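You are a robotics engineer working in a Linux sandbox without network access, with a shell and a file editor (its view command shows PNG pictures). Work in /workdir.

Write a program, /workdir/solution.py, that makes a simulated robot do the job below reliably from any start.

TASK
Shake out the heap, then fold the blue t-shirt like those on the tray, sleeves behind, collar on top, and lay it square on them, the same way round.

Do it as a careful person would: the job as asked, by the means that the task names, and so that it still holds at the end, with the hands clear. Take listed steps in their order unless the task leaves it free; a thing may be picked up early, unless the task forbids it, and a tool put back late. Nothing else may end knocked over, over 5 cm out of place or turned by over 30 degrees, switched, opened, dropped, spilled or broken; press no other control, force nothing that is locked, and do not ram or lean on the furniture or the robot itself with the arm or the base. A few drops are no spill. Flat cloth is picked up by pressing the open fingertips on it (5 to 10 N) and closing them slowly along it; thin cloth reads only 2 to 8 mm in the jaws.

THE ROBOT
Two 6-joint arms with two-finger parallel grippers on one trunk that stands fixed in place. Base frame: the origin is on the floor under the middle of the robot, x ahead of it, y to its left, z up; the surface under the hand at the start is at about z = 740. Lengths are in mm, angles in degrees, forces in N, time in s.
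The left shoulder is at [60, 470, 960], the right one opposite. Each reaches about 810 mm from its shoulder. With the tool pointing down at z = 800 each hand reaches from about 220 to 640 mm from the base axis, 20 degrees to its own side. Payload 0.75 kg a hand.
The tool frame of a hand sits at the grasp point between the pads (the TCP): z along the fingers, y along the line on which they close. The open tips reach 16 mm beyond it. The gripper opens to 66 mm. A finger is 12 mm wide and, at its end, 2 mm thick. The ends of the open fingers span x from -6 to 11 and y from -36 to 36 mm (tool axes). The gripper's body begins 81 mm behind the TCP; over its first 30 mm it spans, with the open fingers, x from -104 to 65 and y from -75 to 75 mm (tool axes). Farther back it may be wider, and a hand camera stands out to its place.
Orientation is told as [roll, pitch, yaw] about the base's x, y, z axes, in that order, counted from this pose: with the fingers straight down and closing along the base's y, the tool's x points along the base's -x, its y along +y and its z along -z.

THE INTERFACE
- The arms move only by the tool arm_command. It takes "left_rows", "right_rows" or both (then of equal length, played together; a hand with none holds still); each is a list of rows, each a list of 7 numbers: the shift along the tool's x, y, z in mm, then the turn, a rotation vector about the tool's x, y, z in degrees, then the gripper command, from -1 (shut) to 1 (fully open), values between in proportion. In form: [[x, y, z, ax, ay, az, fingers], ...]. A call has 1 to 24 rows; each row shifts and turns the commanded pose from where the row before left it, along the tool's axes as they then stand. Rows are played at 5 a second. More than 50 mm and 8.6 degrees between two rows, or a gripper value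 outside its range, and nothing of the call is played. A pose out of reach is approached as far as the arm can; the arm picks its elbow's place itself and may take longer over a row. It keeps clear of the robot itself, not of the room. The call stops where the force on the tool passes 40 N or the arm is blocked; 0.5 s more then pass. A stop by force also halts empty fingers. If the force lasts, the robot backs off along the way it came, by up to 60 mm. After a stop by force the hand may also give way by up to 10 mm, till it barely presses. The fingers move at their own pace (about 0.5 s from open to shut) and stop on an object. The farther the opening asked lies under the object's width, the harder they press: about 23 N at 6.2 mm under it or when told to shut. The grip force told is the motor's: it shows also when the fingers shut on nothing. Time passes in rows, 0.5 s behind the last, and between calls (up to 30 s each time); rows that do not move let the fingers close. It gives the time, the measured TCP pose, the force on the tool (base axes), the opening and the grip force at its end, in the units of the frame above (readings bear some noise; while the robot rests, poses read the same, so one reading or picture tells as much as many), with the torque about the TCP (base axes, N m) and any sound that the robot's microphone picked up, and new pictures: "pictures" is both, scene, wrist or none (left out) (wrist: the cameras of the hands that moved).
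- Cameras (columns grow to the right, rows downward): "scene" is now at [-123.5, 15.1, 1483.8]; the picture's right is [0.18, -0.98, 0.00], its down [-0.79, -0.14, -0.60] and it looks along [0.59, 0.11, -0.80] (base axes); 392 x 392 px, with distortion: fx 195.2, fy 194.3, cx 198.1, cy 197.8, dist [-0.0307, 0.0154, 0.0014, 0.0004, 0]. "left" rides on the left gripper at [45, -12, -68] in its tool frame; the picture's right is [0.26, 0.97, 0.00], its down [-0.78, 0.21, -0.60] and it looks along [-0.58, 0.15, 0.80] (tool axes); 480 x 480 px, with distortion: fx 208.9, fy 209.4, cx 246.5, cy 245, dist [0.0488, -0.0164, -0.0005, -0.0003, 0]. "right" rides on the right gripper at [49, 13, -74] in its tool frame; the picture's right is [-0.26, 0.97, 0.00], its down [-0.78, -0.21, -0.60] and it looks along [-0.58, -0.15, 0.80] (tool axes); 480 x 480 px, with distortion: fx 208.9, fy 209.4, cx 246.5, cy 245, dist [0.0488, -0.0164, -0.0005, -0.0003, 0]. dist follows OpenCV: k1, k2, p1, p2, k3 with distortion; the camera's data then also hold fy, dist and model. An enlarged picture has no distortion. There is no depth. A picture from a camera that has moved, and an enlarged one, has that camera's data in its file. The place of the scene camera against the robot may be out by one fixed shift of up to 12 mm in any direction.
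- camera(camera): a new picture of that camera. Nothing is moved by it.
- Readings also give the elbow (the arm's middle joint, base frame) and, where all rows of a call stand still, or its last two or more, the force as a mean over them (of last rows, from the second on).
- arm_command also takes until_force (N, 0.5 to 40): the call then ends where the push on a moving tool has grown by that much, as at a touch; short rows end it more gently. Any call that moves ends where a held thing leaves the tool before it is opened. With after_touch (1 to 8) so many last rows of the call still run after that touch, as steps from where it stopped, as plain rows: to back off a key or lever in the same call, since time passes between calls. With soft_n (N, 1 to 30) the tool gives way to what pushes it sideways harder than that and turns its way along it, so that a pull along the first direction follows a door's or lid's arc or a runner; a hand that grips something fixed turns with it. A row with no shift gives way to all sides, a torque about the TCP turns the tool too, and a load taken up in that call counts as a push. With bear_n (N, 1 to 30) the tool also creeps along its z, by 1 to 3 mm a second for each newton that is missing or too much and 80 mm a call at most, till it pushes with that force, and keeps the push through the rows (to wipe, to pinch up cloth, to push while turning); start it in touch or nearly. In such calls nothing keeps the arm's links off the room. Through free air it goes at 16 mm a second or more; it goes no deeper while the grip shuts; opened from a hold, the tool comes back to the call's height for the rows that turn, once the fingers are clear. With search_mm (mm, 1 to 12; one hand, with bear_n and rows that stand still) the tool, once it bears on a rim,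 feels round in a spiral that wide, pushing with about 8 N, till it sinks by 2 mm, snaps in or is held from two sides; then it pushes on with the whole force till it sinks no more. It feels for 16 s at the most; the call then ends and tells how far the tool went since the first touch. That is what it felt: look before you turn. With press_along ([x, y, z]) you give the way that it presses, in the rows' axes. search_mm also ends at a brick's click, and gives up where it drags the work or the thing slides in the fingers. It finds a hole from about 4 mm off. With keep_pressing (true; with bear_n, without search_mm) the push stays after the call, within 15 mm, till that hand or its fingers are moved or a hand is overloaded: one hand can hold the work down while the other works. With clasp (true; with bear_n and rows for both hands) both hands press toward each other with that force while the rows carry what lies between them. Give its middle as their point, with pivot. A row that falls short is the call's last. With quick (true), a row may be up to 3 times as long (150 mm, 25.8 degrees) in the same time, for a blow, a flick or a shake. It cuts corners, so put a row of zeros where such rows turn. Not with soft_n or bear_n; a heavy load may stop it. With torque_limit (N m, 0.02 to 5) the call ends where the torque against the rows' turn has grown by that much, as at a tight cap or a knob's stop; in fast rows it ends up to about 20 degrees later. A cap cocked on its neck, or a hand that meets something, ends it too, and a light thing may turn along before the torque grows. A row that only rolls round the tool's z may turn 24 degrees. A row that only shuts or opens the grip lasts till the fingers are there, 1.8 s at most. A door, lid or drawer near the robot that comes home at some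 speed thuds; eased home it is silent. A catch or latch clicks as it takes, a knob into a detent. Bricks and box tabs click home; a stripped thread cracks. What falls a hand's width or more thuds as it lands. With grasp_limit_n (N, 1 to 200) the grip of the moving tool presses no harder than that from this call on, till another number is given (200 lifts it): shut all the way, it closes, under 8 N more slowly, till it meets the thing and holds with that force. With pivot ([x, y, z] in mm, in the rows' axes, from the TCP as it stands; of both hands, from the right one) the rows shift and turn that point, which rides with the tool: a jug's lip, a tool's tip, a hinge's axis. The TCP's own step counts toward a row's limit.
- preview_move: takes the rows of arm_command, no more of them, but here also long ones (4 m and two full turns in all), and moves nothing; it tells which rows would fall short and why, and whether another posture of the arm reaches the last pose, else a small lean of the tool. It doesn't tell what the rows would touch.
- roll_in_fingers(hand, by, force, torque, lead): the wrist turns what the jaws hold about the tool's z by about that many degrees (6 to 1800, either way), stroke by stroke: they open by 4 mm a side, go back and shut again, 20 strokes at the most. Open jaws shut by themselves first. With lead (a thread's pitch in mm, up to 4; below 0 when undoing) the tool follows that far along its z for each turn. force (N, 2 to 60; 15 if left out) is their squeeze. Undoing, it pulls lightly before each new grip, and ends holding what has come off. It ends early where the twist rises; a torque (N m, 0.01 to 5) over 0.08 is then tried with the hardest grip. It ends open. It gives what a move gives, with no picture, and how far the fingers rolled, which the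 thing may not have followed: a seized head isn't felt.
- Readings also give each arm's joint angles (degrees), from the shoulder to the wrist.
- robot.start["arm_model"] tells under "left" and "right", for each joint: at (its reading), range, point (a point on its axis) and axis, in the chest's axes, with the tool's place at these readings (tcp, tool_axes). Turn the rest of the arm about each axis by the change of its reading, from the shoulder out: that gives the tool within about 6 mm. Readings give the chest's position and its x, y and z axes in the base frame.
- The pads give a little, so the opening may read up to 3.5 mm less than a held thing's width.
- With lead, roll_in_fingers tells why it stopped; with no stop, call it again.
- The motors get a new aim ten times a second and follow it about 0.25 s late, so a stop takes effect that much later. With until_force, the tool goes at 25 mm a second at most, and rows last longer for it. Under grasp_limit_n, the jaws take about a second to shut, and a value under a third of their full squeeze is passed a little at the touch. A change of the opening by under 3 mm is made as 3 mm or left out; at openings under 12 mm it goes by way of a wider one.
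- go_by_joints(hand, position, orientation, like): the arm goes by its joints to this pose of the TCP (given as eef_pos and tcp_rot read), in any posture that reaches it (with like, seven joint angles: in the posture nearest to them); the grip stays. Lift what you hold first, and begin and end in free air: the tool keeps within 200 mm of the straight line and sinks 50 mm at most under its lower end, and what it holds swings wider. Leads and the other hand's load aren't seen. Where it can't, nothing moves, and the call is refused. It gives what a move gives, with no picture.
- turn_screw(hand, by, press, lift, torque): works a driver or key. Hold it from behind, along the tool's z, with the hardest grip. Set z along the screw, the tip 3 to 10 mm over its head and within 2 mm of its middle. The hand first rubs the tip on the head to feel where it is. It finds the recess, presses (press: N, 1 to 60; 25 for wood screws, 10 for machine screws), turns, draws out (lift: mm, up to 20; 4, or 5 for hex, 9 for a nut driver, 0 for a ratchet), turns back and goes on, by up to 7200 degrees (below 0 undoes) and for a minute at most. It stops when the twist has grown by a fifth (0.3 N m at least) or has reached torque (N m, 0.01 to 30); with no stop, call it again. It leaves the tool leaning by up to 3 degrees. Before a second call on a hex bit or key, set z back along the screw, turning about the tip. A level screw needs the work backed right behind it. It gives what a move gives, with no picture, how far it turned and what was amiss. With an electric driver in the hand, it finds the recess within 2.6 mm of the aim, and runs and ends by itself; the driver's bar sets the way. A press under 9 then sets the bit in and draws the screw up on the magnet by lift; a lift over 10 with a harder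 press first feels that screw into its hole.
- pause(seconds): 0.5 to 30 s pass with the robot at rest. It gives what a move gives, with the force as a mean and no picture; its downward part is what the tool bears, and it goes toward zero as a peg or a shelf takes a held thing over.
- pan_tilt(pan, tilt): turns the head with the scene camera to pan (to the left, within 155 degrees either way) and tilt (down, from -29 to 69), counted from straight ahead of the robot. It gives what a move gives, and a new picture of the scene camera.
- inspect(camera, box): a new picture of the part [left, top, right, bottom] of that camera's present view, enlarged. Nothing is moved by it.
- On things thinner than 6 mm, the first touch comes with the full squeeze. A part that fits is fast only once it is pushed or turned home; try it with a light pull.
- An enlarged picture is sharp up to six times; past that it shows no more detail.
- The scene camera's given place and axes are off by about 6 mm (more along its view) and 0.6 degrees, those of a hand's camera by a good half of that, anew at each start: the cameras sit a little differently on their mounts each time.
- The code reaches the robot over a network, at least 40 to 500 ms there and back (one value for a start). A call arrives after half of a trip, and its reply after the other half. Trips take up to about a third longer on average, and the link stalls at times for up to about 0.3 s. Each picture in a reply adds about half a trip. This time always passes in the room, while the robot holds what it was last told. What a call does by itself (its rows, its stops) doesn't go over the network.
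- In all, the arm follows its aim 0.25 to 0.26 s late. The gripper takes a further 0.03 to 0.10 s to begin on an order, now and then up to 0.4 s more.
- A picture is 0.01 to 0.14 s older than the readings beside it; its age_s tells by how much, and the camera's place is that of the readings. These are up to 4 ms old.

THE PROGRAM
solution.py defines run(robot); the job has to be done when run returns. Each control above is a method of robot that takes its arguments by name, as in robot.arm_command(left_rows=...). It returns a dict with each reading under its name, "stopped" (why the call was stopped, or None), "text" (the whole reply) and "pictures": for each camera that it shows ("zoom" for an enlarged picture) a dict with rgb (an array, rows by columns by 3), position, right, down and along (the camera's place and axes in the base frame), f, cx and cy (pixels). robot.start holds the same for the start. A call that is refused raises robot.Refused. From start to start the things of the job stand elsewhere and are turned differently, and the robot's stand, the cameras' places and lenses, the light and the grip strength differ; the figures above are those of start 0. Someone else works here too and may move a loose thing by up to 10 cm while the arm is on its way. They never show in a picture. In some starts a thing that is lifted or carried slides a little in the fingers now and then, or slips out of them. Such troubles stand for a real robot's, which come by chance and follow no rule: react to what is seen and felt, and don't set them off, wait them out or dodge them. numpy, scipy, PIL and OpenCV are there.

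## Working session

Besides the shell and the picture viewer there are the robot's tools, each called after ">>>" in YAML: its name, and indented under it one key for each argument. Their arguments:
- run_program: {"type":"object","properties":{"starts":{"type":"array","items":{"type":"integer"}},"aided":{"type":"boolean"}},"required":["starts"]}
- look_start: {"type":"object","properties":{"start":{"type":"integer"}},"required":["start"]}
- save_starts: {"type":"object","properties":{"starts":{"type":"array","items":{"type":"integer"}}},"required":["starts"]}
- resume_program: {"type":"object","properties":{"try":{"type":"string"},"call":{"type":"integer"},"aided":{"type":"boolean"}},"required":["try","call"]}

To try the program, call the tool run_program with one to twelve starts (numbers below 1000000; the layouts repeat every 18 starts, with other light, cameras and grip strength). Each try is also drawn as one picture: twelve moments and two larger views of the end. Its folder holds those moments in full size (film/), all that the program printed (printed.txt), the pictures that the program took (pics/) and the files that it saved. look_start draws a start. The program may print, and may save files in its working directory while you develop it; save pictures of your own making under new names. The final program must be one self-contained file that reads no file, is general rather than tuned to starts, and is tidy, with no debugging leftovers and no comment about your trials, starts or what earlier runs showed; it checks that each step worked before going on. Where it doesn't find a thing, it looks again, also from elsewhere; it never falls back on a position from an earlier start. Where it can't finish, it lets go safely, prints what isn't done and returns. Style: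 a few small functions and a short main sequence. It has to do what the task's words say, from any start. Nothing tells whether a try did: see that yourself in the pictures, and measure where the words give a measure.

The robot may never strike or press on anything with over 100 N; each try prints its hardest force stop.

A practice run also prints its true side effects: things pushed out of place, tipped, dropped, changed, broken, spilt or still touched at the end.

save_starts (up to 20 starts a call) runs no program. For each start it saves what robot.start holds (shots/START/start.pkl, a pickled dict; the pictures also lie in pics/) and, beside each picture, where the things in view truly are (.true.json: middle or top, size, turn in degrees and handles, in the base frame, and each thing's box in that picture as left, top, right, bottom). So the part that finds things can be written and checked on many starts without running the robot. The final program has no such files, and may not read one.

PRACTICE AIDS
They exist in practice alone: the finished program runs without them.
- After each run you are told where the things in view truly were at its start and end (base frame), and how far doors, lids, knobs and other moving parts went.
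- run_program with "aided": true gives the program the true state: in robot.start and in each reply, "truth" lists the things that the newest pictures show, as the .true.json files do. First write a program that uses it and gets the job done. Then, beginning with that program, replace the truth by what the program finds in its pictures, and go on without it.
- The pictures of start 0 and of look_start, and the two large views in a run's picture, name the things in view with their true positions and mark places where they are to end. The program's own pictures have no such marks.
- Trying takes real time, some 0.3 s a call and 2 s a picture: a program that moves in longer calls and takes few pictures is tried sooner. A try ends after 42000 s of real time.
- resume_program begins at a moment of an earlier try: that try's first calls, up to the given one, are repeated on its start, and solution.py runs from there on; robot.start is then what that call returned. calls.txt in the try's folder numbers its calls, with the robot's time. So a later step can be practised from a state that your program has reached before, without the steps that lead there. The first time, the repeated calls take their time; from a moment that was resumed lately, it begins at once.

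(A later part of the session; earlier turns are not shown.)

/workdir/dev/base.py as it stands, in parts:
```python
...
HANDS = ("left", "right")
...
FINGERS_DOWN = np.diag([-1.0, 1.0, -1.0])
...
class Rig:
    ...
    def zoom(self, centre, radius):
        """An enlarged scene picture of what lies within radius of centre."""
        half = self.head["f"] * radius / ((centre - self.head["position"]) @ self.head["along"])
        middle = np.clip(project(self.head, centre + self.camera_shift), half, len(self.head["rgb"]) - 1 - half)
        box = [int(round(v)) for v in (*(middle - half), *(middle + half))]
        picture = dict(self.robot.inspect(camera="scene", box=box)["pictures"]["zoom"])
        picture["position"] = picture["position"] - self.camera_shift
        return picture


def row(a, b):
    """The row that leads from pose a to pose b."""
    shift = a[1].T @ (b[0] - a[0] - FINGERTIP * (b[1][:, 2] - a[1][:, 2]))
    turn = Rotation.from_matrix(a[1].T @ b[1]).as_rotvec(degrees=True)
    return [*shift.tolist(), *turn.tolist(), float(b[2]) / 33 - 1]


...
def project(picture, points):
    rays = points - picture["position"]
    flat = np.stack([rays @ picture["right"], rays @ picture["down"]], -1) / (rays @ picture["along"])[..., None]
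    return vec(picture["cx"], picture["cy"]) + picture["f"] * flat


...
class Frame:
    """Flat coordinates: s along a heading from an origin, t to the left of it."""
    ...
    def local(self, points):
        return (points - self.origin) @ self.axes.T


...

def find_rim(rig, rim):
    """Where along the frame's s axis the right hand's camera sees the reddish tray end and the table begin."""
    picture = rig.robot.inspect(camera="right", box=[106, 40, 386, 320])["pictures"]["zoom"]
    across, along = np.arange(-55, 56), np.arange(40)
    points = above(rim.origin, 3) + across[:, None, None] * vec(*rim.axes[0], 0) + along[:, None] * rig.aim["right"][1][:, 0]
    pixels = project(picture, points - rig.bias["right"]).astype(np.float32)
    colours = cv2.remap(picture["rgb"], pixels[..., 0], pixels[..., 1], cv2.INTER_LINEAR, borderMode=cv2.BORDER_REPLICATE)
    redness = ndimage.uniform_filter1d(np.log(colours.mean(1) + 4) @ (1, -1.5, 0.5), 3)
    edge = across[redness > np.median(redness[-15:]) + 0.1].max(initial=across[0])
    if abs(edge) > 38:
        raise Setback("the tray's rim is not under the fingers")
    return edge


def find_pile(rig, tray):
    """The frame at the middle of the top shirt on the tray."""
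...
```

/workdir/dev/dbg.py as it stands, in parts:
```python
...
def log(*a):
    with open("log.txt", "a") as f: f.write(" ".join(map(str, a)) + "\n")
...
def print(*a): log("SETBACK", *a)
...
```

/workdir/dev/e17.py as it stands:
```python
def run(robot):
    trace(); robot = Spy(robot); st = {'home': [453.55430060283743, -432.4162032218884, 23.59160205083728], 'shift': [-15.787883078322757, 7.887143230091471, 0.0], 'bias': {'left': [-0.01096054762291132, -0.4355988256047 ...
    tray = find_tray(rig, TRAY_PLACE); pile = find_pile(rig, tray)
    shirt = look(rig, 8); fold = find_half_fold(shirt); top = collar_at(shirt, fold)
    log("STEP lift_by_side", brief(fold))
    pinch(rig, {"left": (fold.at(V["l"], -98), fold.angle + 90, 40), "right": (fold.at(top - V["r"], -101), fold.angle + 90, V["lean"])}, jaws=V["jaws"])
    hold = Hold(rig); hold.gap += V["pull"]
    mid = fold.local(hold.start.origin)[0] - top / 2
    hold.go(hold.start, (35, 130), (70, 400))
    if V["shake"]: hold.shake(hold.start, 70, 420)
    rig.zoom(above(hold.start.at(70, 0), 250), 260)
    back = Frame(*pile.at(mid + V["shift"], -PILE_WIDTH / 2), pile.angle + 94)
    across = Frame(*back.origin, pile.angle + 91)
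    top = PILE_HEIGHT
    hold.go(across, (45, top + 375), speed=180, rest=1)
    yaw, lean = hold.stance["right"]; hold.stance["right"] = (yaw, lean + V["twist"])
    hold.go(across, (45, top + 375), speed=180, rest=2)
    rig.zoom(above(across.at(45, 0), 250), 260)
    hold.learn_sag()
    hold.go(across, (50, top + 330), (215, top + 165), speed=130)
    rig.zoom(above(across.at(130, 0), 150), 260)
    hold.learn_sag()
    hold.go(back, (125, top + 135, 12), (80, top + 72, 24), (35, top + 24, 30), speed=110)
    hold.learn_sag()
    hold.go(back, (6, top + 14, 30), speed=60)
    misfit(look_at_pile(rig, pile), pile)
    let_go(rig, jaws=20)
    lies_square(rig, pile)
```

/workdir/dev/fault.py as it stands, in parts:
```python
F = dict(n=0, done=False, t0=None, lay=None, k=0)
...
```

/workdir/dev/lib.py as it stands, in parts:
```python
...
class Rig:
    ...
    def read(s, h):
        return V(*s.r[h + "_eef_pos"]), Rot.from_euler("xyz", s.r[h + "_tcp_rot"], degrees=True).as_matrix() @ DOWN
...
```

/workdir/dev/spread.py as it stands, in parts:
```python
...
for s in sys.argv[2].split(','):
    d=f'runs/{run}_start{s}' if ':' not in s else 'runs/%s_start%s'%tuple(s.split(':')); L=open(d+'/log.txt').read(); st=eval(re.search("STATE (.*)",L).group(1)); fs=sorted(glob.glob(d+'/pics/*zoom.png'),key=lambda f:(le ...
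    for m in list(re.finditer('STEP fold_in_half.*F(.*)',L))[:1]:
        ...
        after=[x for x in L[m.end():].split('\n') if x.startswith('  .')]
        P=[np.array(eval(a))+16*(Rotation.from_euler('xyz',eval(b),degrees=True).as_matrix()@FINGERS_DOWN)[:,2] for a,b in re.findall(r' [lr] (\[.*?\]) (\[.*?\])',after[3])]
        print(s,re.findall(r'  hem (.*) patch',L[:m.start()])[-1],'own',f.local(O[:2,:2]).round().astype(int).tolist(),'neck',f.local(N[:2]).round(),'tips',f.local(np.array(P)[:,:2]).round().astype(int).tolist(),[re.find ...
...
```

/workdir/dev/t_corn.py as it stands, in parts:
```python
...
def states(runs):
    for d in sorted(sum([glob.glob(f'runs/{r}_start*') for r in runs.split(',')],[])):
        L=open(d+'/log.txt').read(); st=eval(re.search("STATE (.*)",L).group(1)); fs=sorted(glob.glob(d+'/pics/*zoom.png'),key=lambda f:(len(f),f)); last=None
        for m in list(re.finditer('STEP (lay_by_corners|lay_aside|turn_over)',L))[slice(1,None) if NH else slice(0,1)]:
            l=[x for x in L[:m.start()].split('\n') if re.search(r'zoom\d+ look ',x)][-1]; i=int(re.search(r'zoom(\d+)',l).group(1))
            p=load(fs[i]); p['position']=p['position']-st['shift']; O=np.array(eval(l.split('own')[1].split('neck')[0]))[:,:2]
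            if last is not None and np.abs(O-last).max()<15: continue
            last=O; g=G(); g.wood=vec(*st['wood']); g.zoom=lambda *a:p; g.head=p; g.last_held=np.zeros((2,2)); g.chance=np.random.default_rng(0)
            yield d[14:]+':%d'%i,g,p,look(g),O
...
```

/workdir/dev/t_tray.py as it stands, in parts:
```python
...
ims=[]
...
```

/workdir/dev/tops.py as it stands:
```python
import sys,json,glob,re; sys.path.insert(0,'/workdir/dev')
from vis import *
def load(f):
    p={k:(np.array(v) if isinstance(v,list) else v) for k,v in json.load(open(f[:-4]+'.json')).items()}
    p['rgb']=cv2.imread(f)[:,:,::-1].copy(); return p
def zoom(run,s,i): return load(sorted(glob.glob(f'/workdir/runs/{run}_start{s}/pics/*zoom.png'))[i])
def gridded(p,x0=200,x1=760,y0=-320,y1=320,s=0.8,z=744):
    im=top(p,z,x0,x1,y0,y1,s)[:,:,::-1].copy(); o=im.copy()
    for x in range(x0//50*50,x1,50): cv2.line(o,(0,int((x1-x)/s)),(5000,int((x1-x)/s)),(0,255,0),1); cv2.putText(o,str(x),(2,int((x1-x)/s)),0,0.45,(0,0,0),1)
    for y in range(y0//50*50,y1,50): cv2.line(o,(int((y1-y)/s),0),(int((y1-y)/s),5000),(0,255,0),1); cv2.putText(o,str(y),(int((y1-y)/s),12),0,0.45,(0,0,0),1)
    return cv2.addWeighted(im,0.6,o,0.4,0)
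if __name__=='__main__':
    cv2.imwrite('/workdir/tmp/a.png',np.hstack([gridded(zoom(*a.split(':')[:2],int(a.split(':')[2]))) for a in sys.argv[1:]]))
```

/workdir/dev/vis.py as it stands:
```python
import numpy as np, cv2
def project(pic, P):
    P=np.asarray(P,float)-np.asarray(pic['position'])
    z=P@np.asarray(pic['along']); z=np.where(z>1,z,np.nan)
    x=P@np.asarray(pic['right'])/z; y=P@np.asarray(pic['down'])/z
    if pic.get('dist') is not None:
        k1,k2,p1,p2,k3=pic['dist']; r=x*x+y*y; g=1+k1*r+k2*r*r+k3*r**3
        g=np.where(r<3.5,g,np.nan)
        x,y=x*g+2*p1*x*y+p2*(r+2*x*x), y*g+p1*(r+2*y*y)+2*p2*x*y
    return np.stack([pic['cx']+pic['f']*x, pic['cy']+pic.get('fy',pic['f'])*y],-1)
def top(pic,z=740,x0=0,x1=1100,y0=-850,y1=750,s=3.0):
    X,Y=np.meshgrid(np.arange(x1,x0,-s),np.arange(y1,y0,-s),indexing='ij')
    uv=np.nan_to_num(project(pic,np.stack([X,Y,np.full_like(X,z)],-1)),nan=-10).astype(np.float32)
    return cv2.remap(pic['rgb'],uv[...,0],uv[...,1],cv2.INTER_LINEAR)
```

View /workdir/tmp/a.png

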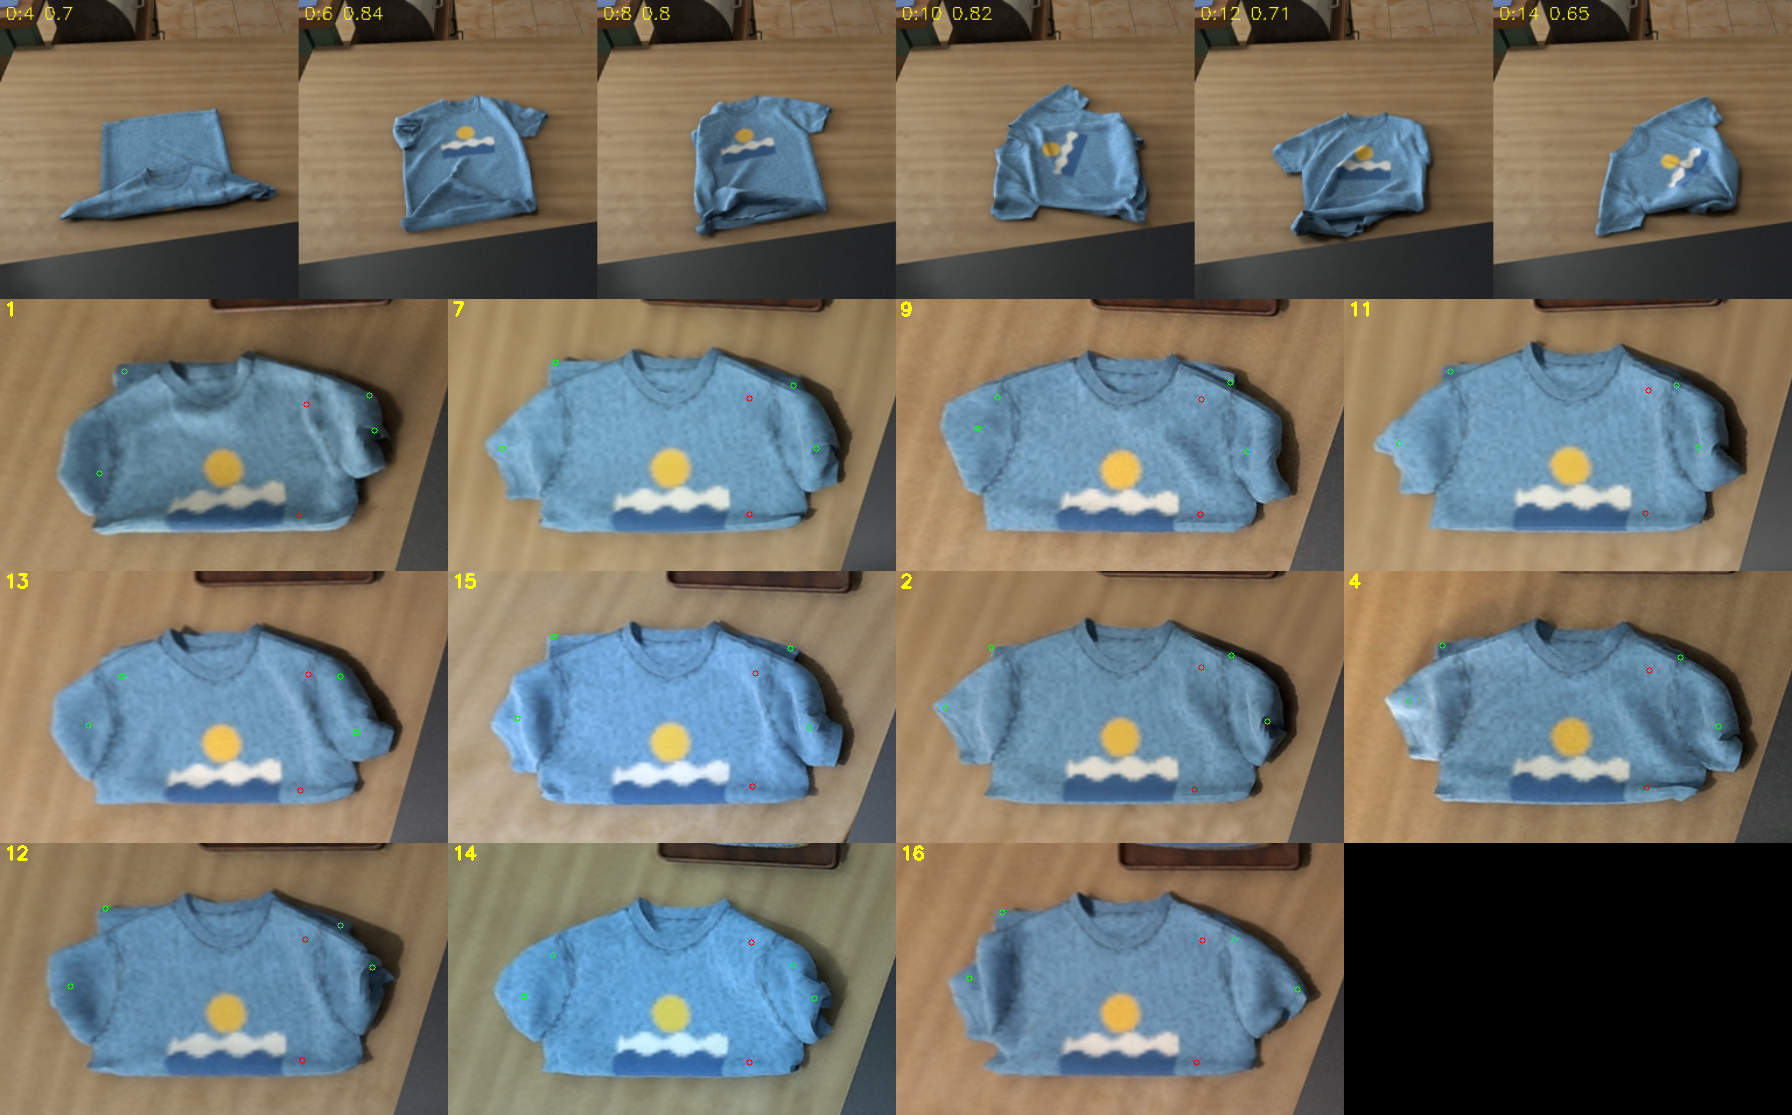

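```bash
cd /workdir && cat > dev/hem.py <<'EOF'
"""hem.py run starts: before/after of the first lay_by_hem"""
import sys; sys.path.insert(0,'/workdir/dev')
from base import *
from tops import load
import re,glob
run=sys.argv[1]; ims=[]; K=int(sys.argv[3]) if len(sys.argv)>3 else 0
for s in sys.argv[2].split(','):
    d=f'runs/{run}_start{s}' if ':' not in s else 'runs/%s_start%s'%tuple(s.split(':')); L=open(d+'/log.txt').read(); st=eval(re.search("STATE (.*)",L).group(1)); fs=sorted(glob.glob(d+'/pics/*zoom.png'),key=lambda f:(len(f),f))
    m=list(re.finditer('STEP lay_by_hem',L))[K]; after=[x for x in L[m.end():].split('\n') if x.startswith('  .')]
    P=[np.array(eval(a))+16*(Rotation.from_euler('xyz',eval(b),degrees=True).as_matrix()@FINGERS_DOWN)[:,2] for a,b in re.findall(r' [lr] (\[.*?\]) (\[.*?\])',after[3])]; row=[]
    for k,(T,j) in enumerate(((L[:m.start()],-1),(L[m.end():],0))):
        l=[x for x in T.split('\n') if re.search(r'zoom\d+ look',x)][j]; h=re.findall(r'  hem F(\[.*?\]) (.*) patch (\d+)',T)[j]; f=Frame(*eval(h[0]))
        p=load(fs[int(re.search(r'zoom(\d+)',l).group(1))]); p['position']=p['position']-st['shift']
        O=np.array(eval(l.split('own')[1].split('neck')[0])) if 'own' in l else np.zeros((4,3))
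        if k==0: print(s,'own',f.local(O[:2,:2]).round().astype(int).tolist(),'tips',f.local(np.array(P)[:,:2]).round().astype(int).tolist(),*['/'.join(re.findall(r'o=(\S+)',x)) for x in after[3:8]],end=' ')
        else: print(h[1:],l.split('open')[-1][:5])
        X,Y=np.meshgrid(np.arange(720,230,-1.9),np.arange(285,-285,-1.9),indexing='ij'); px=project(p,np.dstack([X,Y,X*0+745])).astype(np.float32)
        im=cv2.remap(p['rgb'][:,:,::-1].copy(),px[...,0],px[...,1],cv2.INTER_LINEAR)
        for Q,c in ((O,(0,255,0)),(np.array(P),(0,0,255)))[:2-k]:
            for a,b in Q[:,:2]: cv2.circle(im,(int((285-b)/1.9),int((720-a)/1.9)),3,c,1)
        cv2.putText(im,s,(4,16),0,0.6,(0,255,255),2); row.append(im)
    ims.append(np.vstack(row))
n=min(6,len(ims))
while len(ims)%n: ims.append(ims[0]*0)
cv2.imwrite('tmp/a.png',np.vstack([np.hstack(ims[i:i+n]) for i in range(0,len(ims),n)]))
EOF
rm -f tmp/a.png; python3 dev/hem.py 026 0,1,2,4,7,9,11,12,13,14,15,16
```

```text
0 own [[9, -153], [15, 165]] tips [[15, -131], [20, 132]] 3.8/5.1 2.3/4.9 2.3/4.8 2.3/4.8 2.3/4.9 ('[0.97, 0.48] 406', '129560')  0.84
1 own [[7, -161], [16, 158]] tips [[20, -135], [15, 138]] 2.0/3.6 2.0/3.2 2.0/3.2 2.0/3.2 2.0/3.2 ('[0.96, 0.54] 416', '136172')  0.89
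2 own [[7, -160], [15, 154]] tips [[18, -136], [21, 133]] 4.2/4.2 4.2/4.0 4.0/4.0 4.2/4.0 4.0/4.0 ('[0.98, 0.83] 392', '132796')  0.88
4 own [[13, -155], [16, 159]] tips [[19, -138], [18, 133]] 3.3/4.5 3.3/3.9 3.3/3.9 3.3/4.2 3.3/4.2 ('[0.94, 0.91] 412', '139724')  0.9 
7 own [[6, -153], [12, 160]] tips [[16, -131], [17, 132]] 4.2/4.4 3.9/4.1 3.9/4.1 3.9/4.1 4.0/4.2 ('[0.98, 0.94] 410', '140168')  0.89
9 own [[9, -149], [13, 160]] tips [[16, -134], [13, 131]] 2.9/4.6 2.9/2.7 2.9/2.7 2.9/2.7 2.9/2.7 ('[0.94, 0.94] 411', '143392')  0.9 
11 own [[12, -158], [12, 154]] tips [[19, -135], [14, 135]] 4.0/4.6 3.0/4.3 3.0/4.3 3.0/4.3 3.0/4.3 ('[0.96, 0.69] 417', '141204')  0.88
12 own [[14, -156], [13, 152]] tips [[23, -131], [11, 133]] 3.0/4.5 3.0/2.7 3.0/2.7 2.7/2.7 2.7/2.7 ('[0.92, 0.79] 407', '136916')  0.86
13 own [[9, -154], [13, 156]] tips [[22, -135], [14, 135]] 4.1/5.2 3.7/3.0 3.7/3.0 3.7/3.0 3.7/3.0 ('[0.93, 0.68] 395', '132604')  0.87
14 own [[14, -154], [14, 155]] tips [[19, -139], [14, 139]] 4.6/4.9 2.3/2.7 2.3/2.7 2.3/2.7 2.3/2.7 ('[0.96, 0.65] 403', '131572')  0.88
15 own [[10, -154], [11, 158]] tips [[16, -133], [20, 133]] 4.1/4.6 3.8/3.8 3.8/3.8 3.8/3.8 3.8/3.8 ('[0.98, 0.94] 408', '139784')  0.9 
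16 own [[12, -154], [10, 157]] tips [[17, -133], [19, 132]] 4.6/4.3 2.9/3.6 2.9/3.6 2.9/3.8 2.9/3.8 ('[0.95, 0.87] 403', '136044')  0.89
```

View /workdir/tmp/a.png

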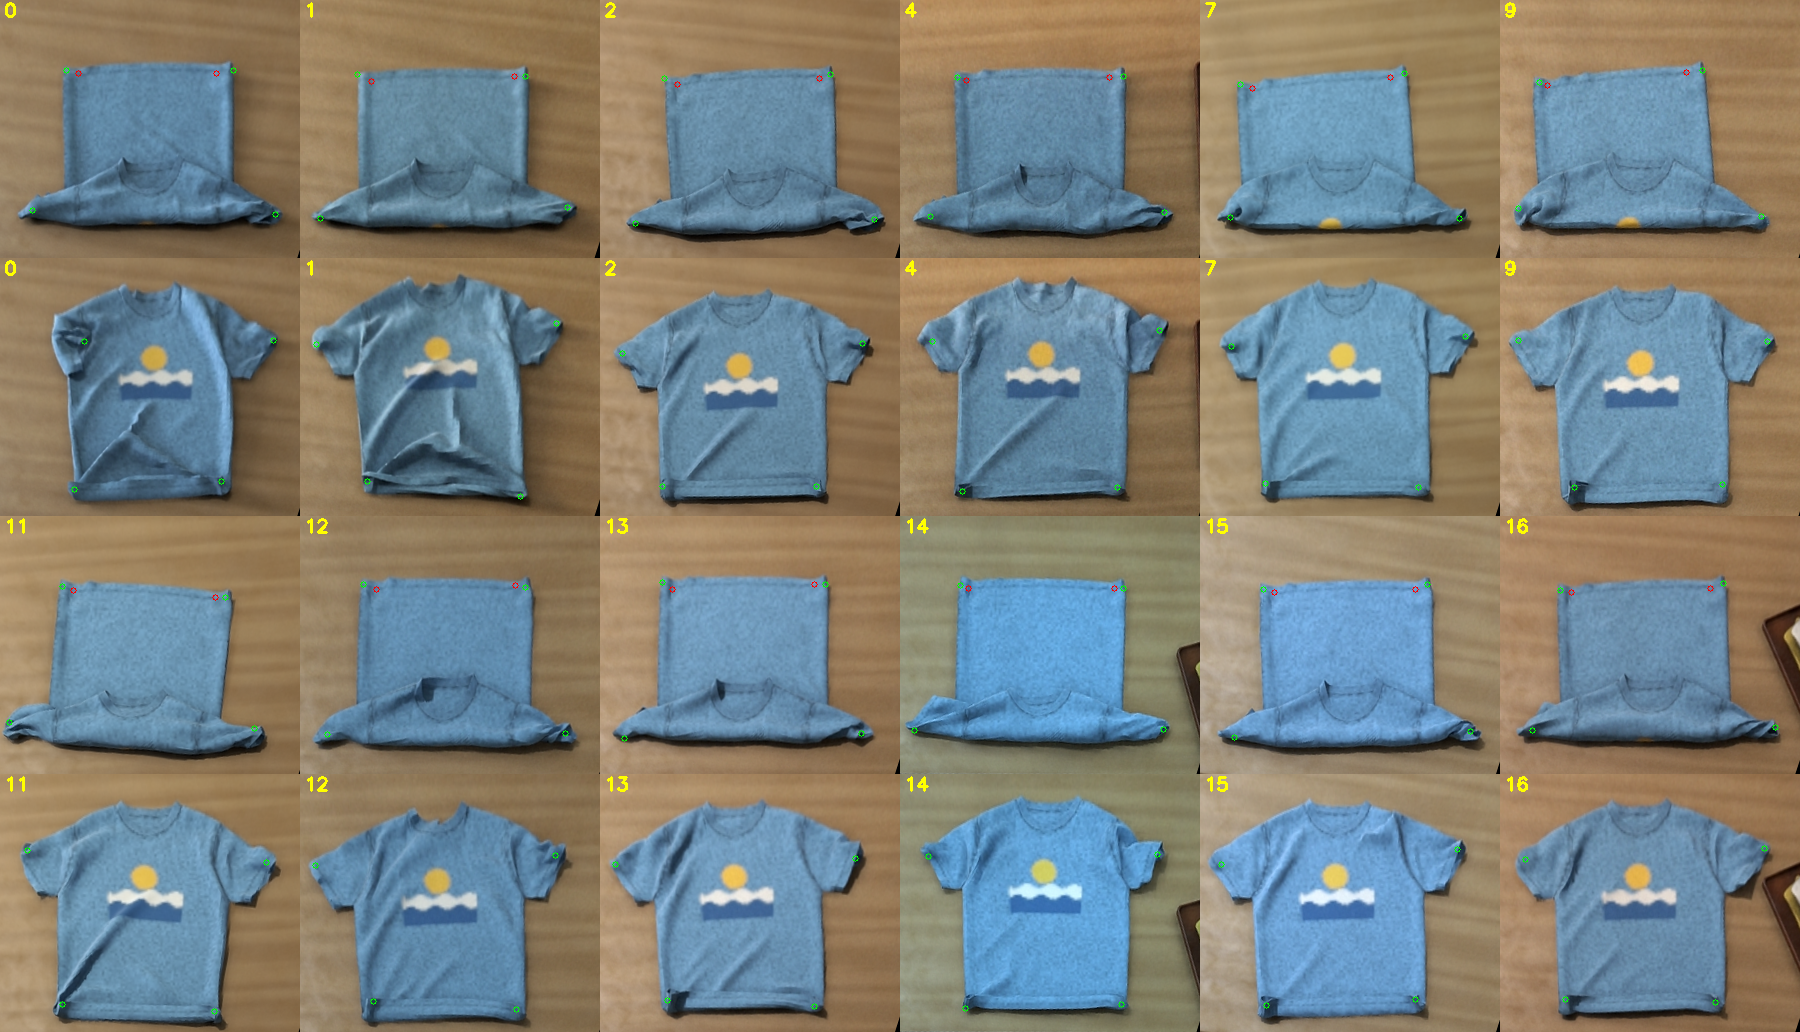

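```bash
cd /workdir && python3 - <<'EOF'
import sys; sys.path.insert(0,'dev')
from base import *
import re
for s in (1,4,11,12,13,7,9,15,2,14,16):
    L=open(f'runs/026_start{s}/log.txt').read(); st=eval(re.search("STATE (.*)",L).group(1))
    m=re.search(r'STEP lay_on_pile after \d+ \. F(\[.*?\])',L); f=Frame(*eval(m.group(1))); after=[x for x in L[m.end():].split('\n') if x.startswith('  .')]
    T=eval(re.findall(r'zoom\d+ find_pile.*\| tray (.*)',L)[0]); tf=Frame(*T[1][0][:2],T[1][1]+90)
    def tips(x): return np.array([np.array(eval(a))+st['bias'][h]+16*(Rotation.from_euler('xyz',eval(b),degrees=True).as_matrix()@FINGERS_DOWN)[:,2] for h,(a,b) in zip(HANDS,re.findall(r' [lr] (\[.*?\]) (\[.*?\])',x))])
    k=L.index('STEP lift_by_side'); pz=tips([x for x in L[k:].split('\n') if x.startswith('  .')][3])[:,2]-740
    P=tips(after[1]); Q=tips(after[3])
    print(s,f.pose,'seen-true',tf.local(f.origin).round(),round(f.angle-tf.angle),'pinch z',pz.round(),'far',np.c_[f.local(P[:,:2]),P[:,2]-787].round().astype(int).tolist(),'end',np.c_[f.local(Q[:,:2]),Q[:,2]-787].round().astype(int).tolist(),re.search(r'misfit (.*)',L).group(1), len(re.findall('find_rim',L)))
EOF
grep -E "find_rim|find_tray|STEP|SETB" runs/026_start4/log.txt | grep -v zoom | sed -n '8,40p' | tr '\n' ' '
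```

```text
1 [ 463. -186.  -72.] seen-true [2. 8.] -2 pinch z [ 6. 10.] far [[-90, 112, 158], [53, 113, 162]] end [[-84, -86, 16], [61, -80, 16]] [8,-1,-13,-7,-6,-5,-5] 3
4 [ 465. -198.  -73.] seen-true [-2.  4.] -2 pinch z [3. 2.] far [[-95, 114, 158], [58, 118, 161]] end [[-90, -90, 14], [64, -82, 16]] [3,2,-18,-13,-10,-9,-9] 5
11 [ 465. -183.  -73.] seen-true [ 5. -2.] -2 pinch z [5. 9.] far [[-97, 113, 159], [67, 117, 159]] end [[-93, -89, 15], [78, -79, 17]] [0,8,-22,-23,-23,-24,-26] 3
12 [ 467. -187.  -74.] seen-true [1. 1.] -3 pinch z [5. 8.] far [[-96, 111, 159], [61, 115, 158]] end [[-92, -89, 15], [74, -78, 18]] [7,4,-14,-12,-11,-9,-9] 3
13 [ 470. -185.  -75.] seen-true [3. 6.] -3 pinch z [4. 0.] far [[-90, 111, 158], [51, 114, 164]] end [[-89, -88, 16], [60, -81, 15]] [-2,5,-11,0,-1,-1,1] 2
7 [ 473. -190.  -74.] seen-true [2. 3.] 0 pinch z [5. 2.] far [[-101, 111, 159], [61, 113, 162]] end [[-96, -87, 12], [71, -81, 17]] [-2,6,-4,2,3,0,-8] 2
9 [ 469. -189.  -74.] seen-true [2. 3.] -2 pinch z [5. 4.] far [[-99, 115, 161], [63, 115, 161]] end [[-89, -92, 15], [71, -80, 16]] [-1,9,-3,-2,4,7,8] 2
15 [ 461. -184.  -72.] seen-true [-1.  0.] -2 pinch z [5. 4.] far [[-97, 116, 161], [60, 115, 161]] end [[-89, -90, 17], [67, -81, 16]] [-1,-1,0,0,0,1,0] 2
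2 [ 475. -191.  -74.] seen-true [2. 9.] -2 pinch z [2. 2.] far [[-96, 112, 160], [61, 115, 159]] end [[-94, -88, 17], [71, -81, 16]] [7,0,7,4,0,-6,-8] 2
14 [ 470. -183.  -77.] seen-true [2. 8.] -4 pinch z [6. 4.] far [[-87, 110, 160], [59, 114, 161]] end [[-83, -90, 18], [67, -80, 17]] [-3,3,2,0,-1,-1,-5] 2
16 [ 461. -179.  -71.] seen-true [-2.  2.] -3 pinch z [2. 3.] far [[-98, 118, 159], [63, 118, 165]] end [[-94, -89, 16], [70, -82, 14]] [8,-1,-4,1,4,4,2] 2
  find_tray F[468, -397, 3]   find_tray F[470, -397, 4]   find_rim 6.0   find_tray F[466, -397, 4]   find_tray F[440, -406, 3]   find_tray F[426, -399, 4]   find_tray F[428, -399, 4]   find_tray F[427, -399, 3]   find_rim 2.0   find_tray F[427, -400, 3]   find_tray F[441, -230, -48]   find_tray F[467, -184, -62]   find_tray F[472, -183, -70]   find_tray F[471, -184, -71]   find_rim 3.0   find_tray F[471, -183, -71]   find_tray F[473, -188, -71]   find_tray F[474, -201, -72]   find_tray F[474, -207, -72] STEP lift_by_side after 109 . patch 79280.0 sun [454. 151.] F[432, 230, -72] STEP lay_on_pile after 114 . F[465, -198, -73] -12.3 0.0 0.0   find_tray F[475, -208, -72]   find_tray F[474, -208, -72]   find_rim 1.0   find_tray F[474, -209, -72]   find_tray F[471, -330, -26]   find_tray F[442, -373, -9]   find_tray F[443, -381, -6]   find_tray F[443, -383, -6]   find_tray F[443, -383, -6]   find_rim 7.0   find_tray F[443, -383, -7]   find_tray F[450, -393, -2] 
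```

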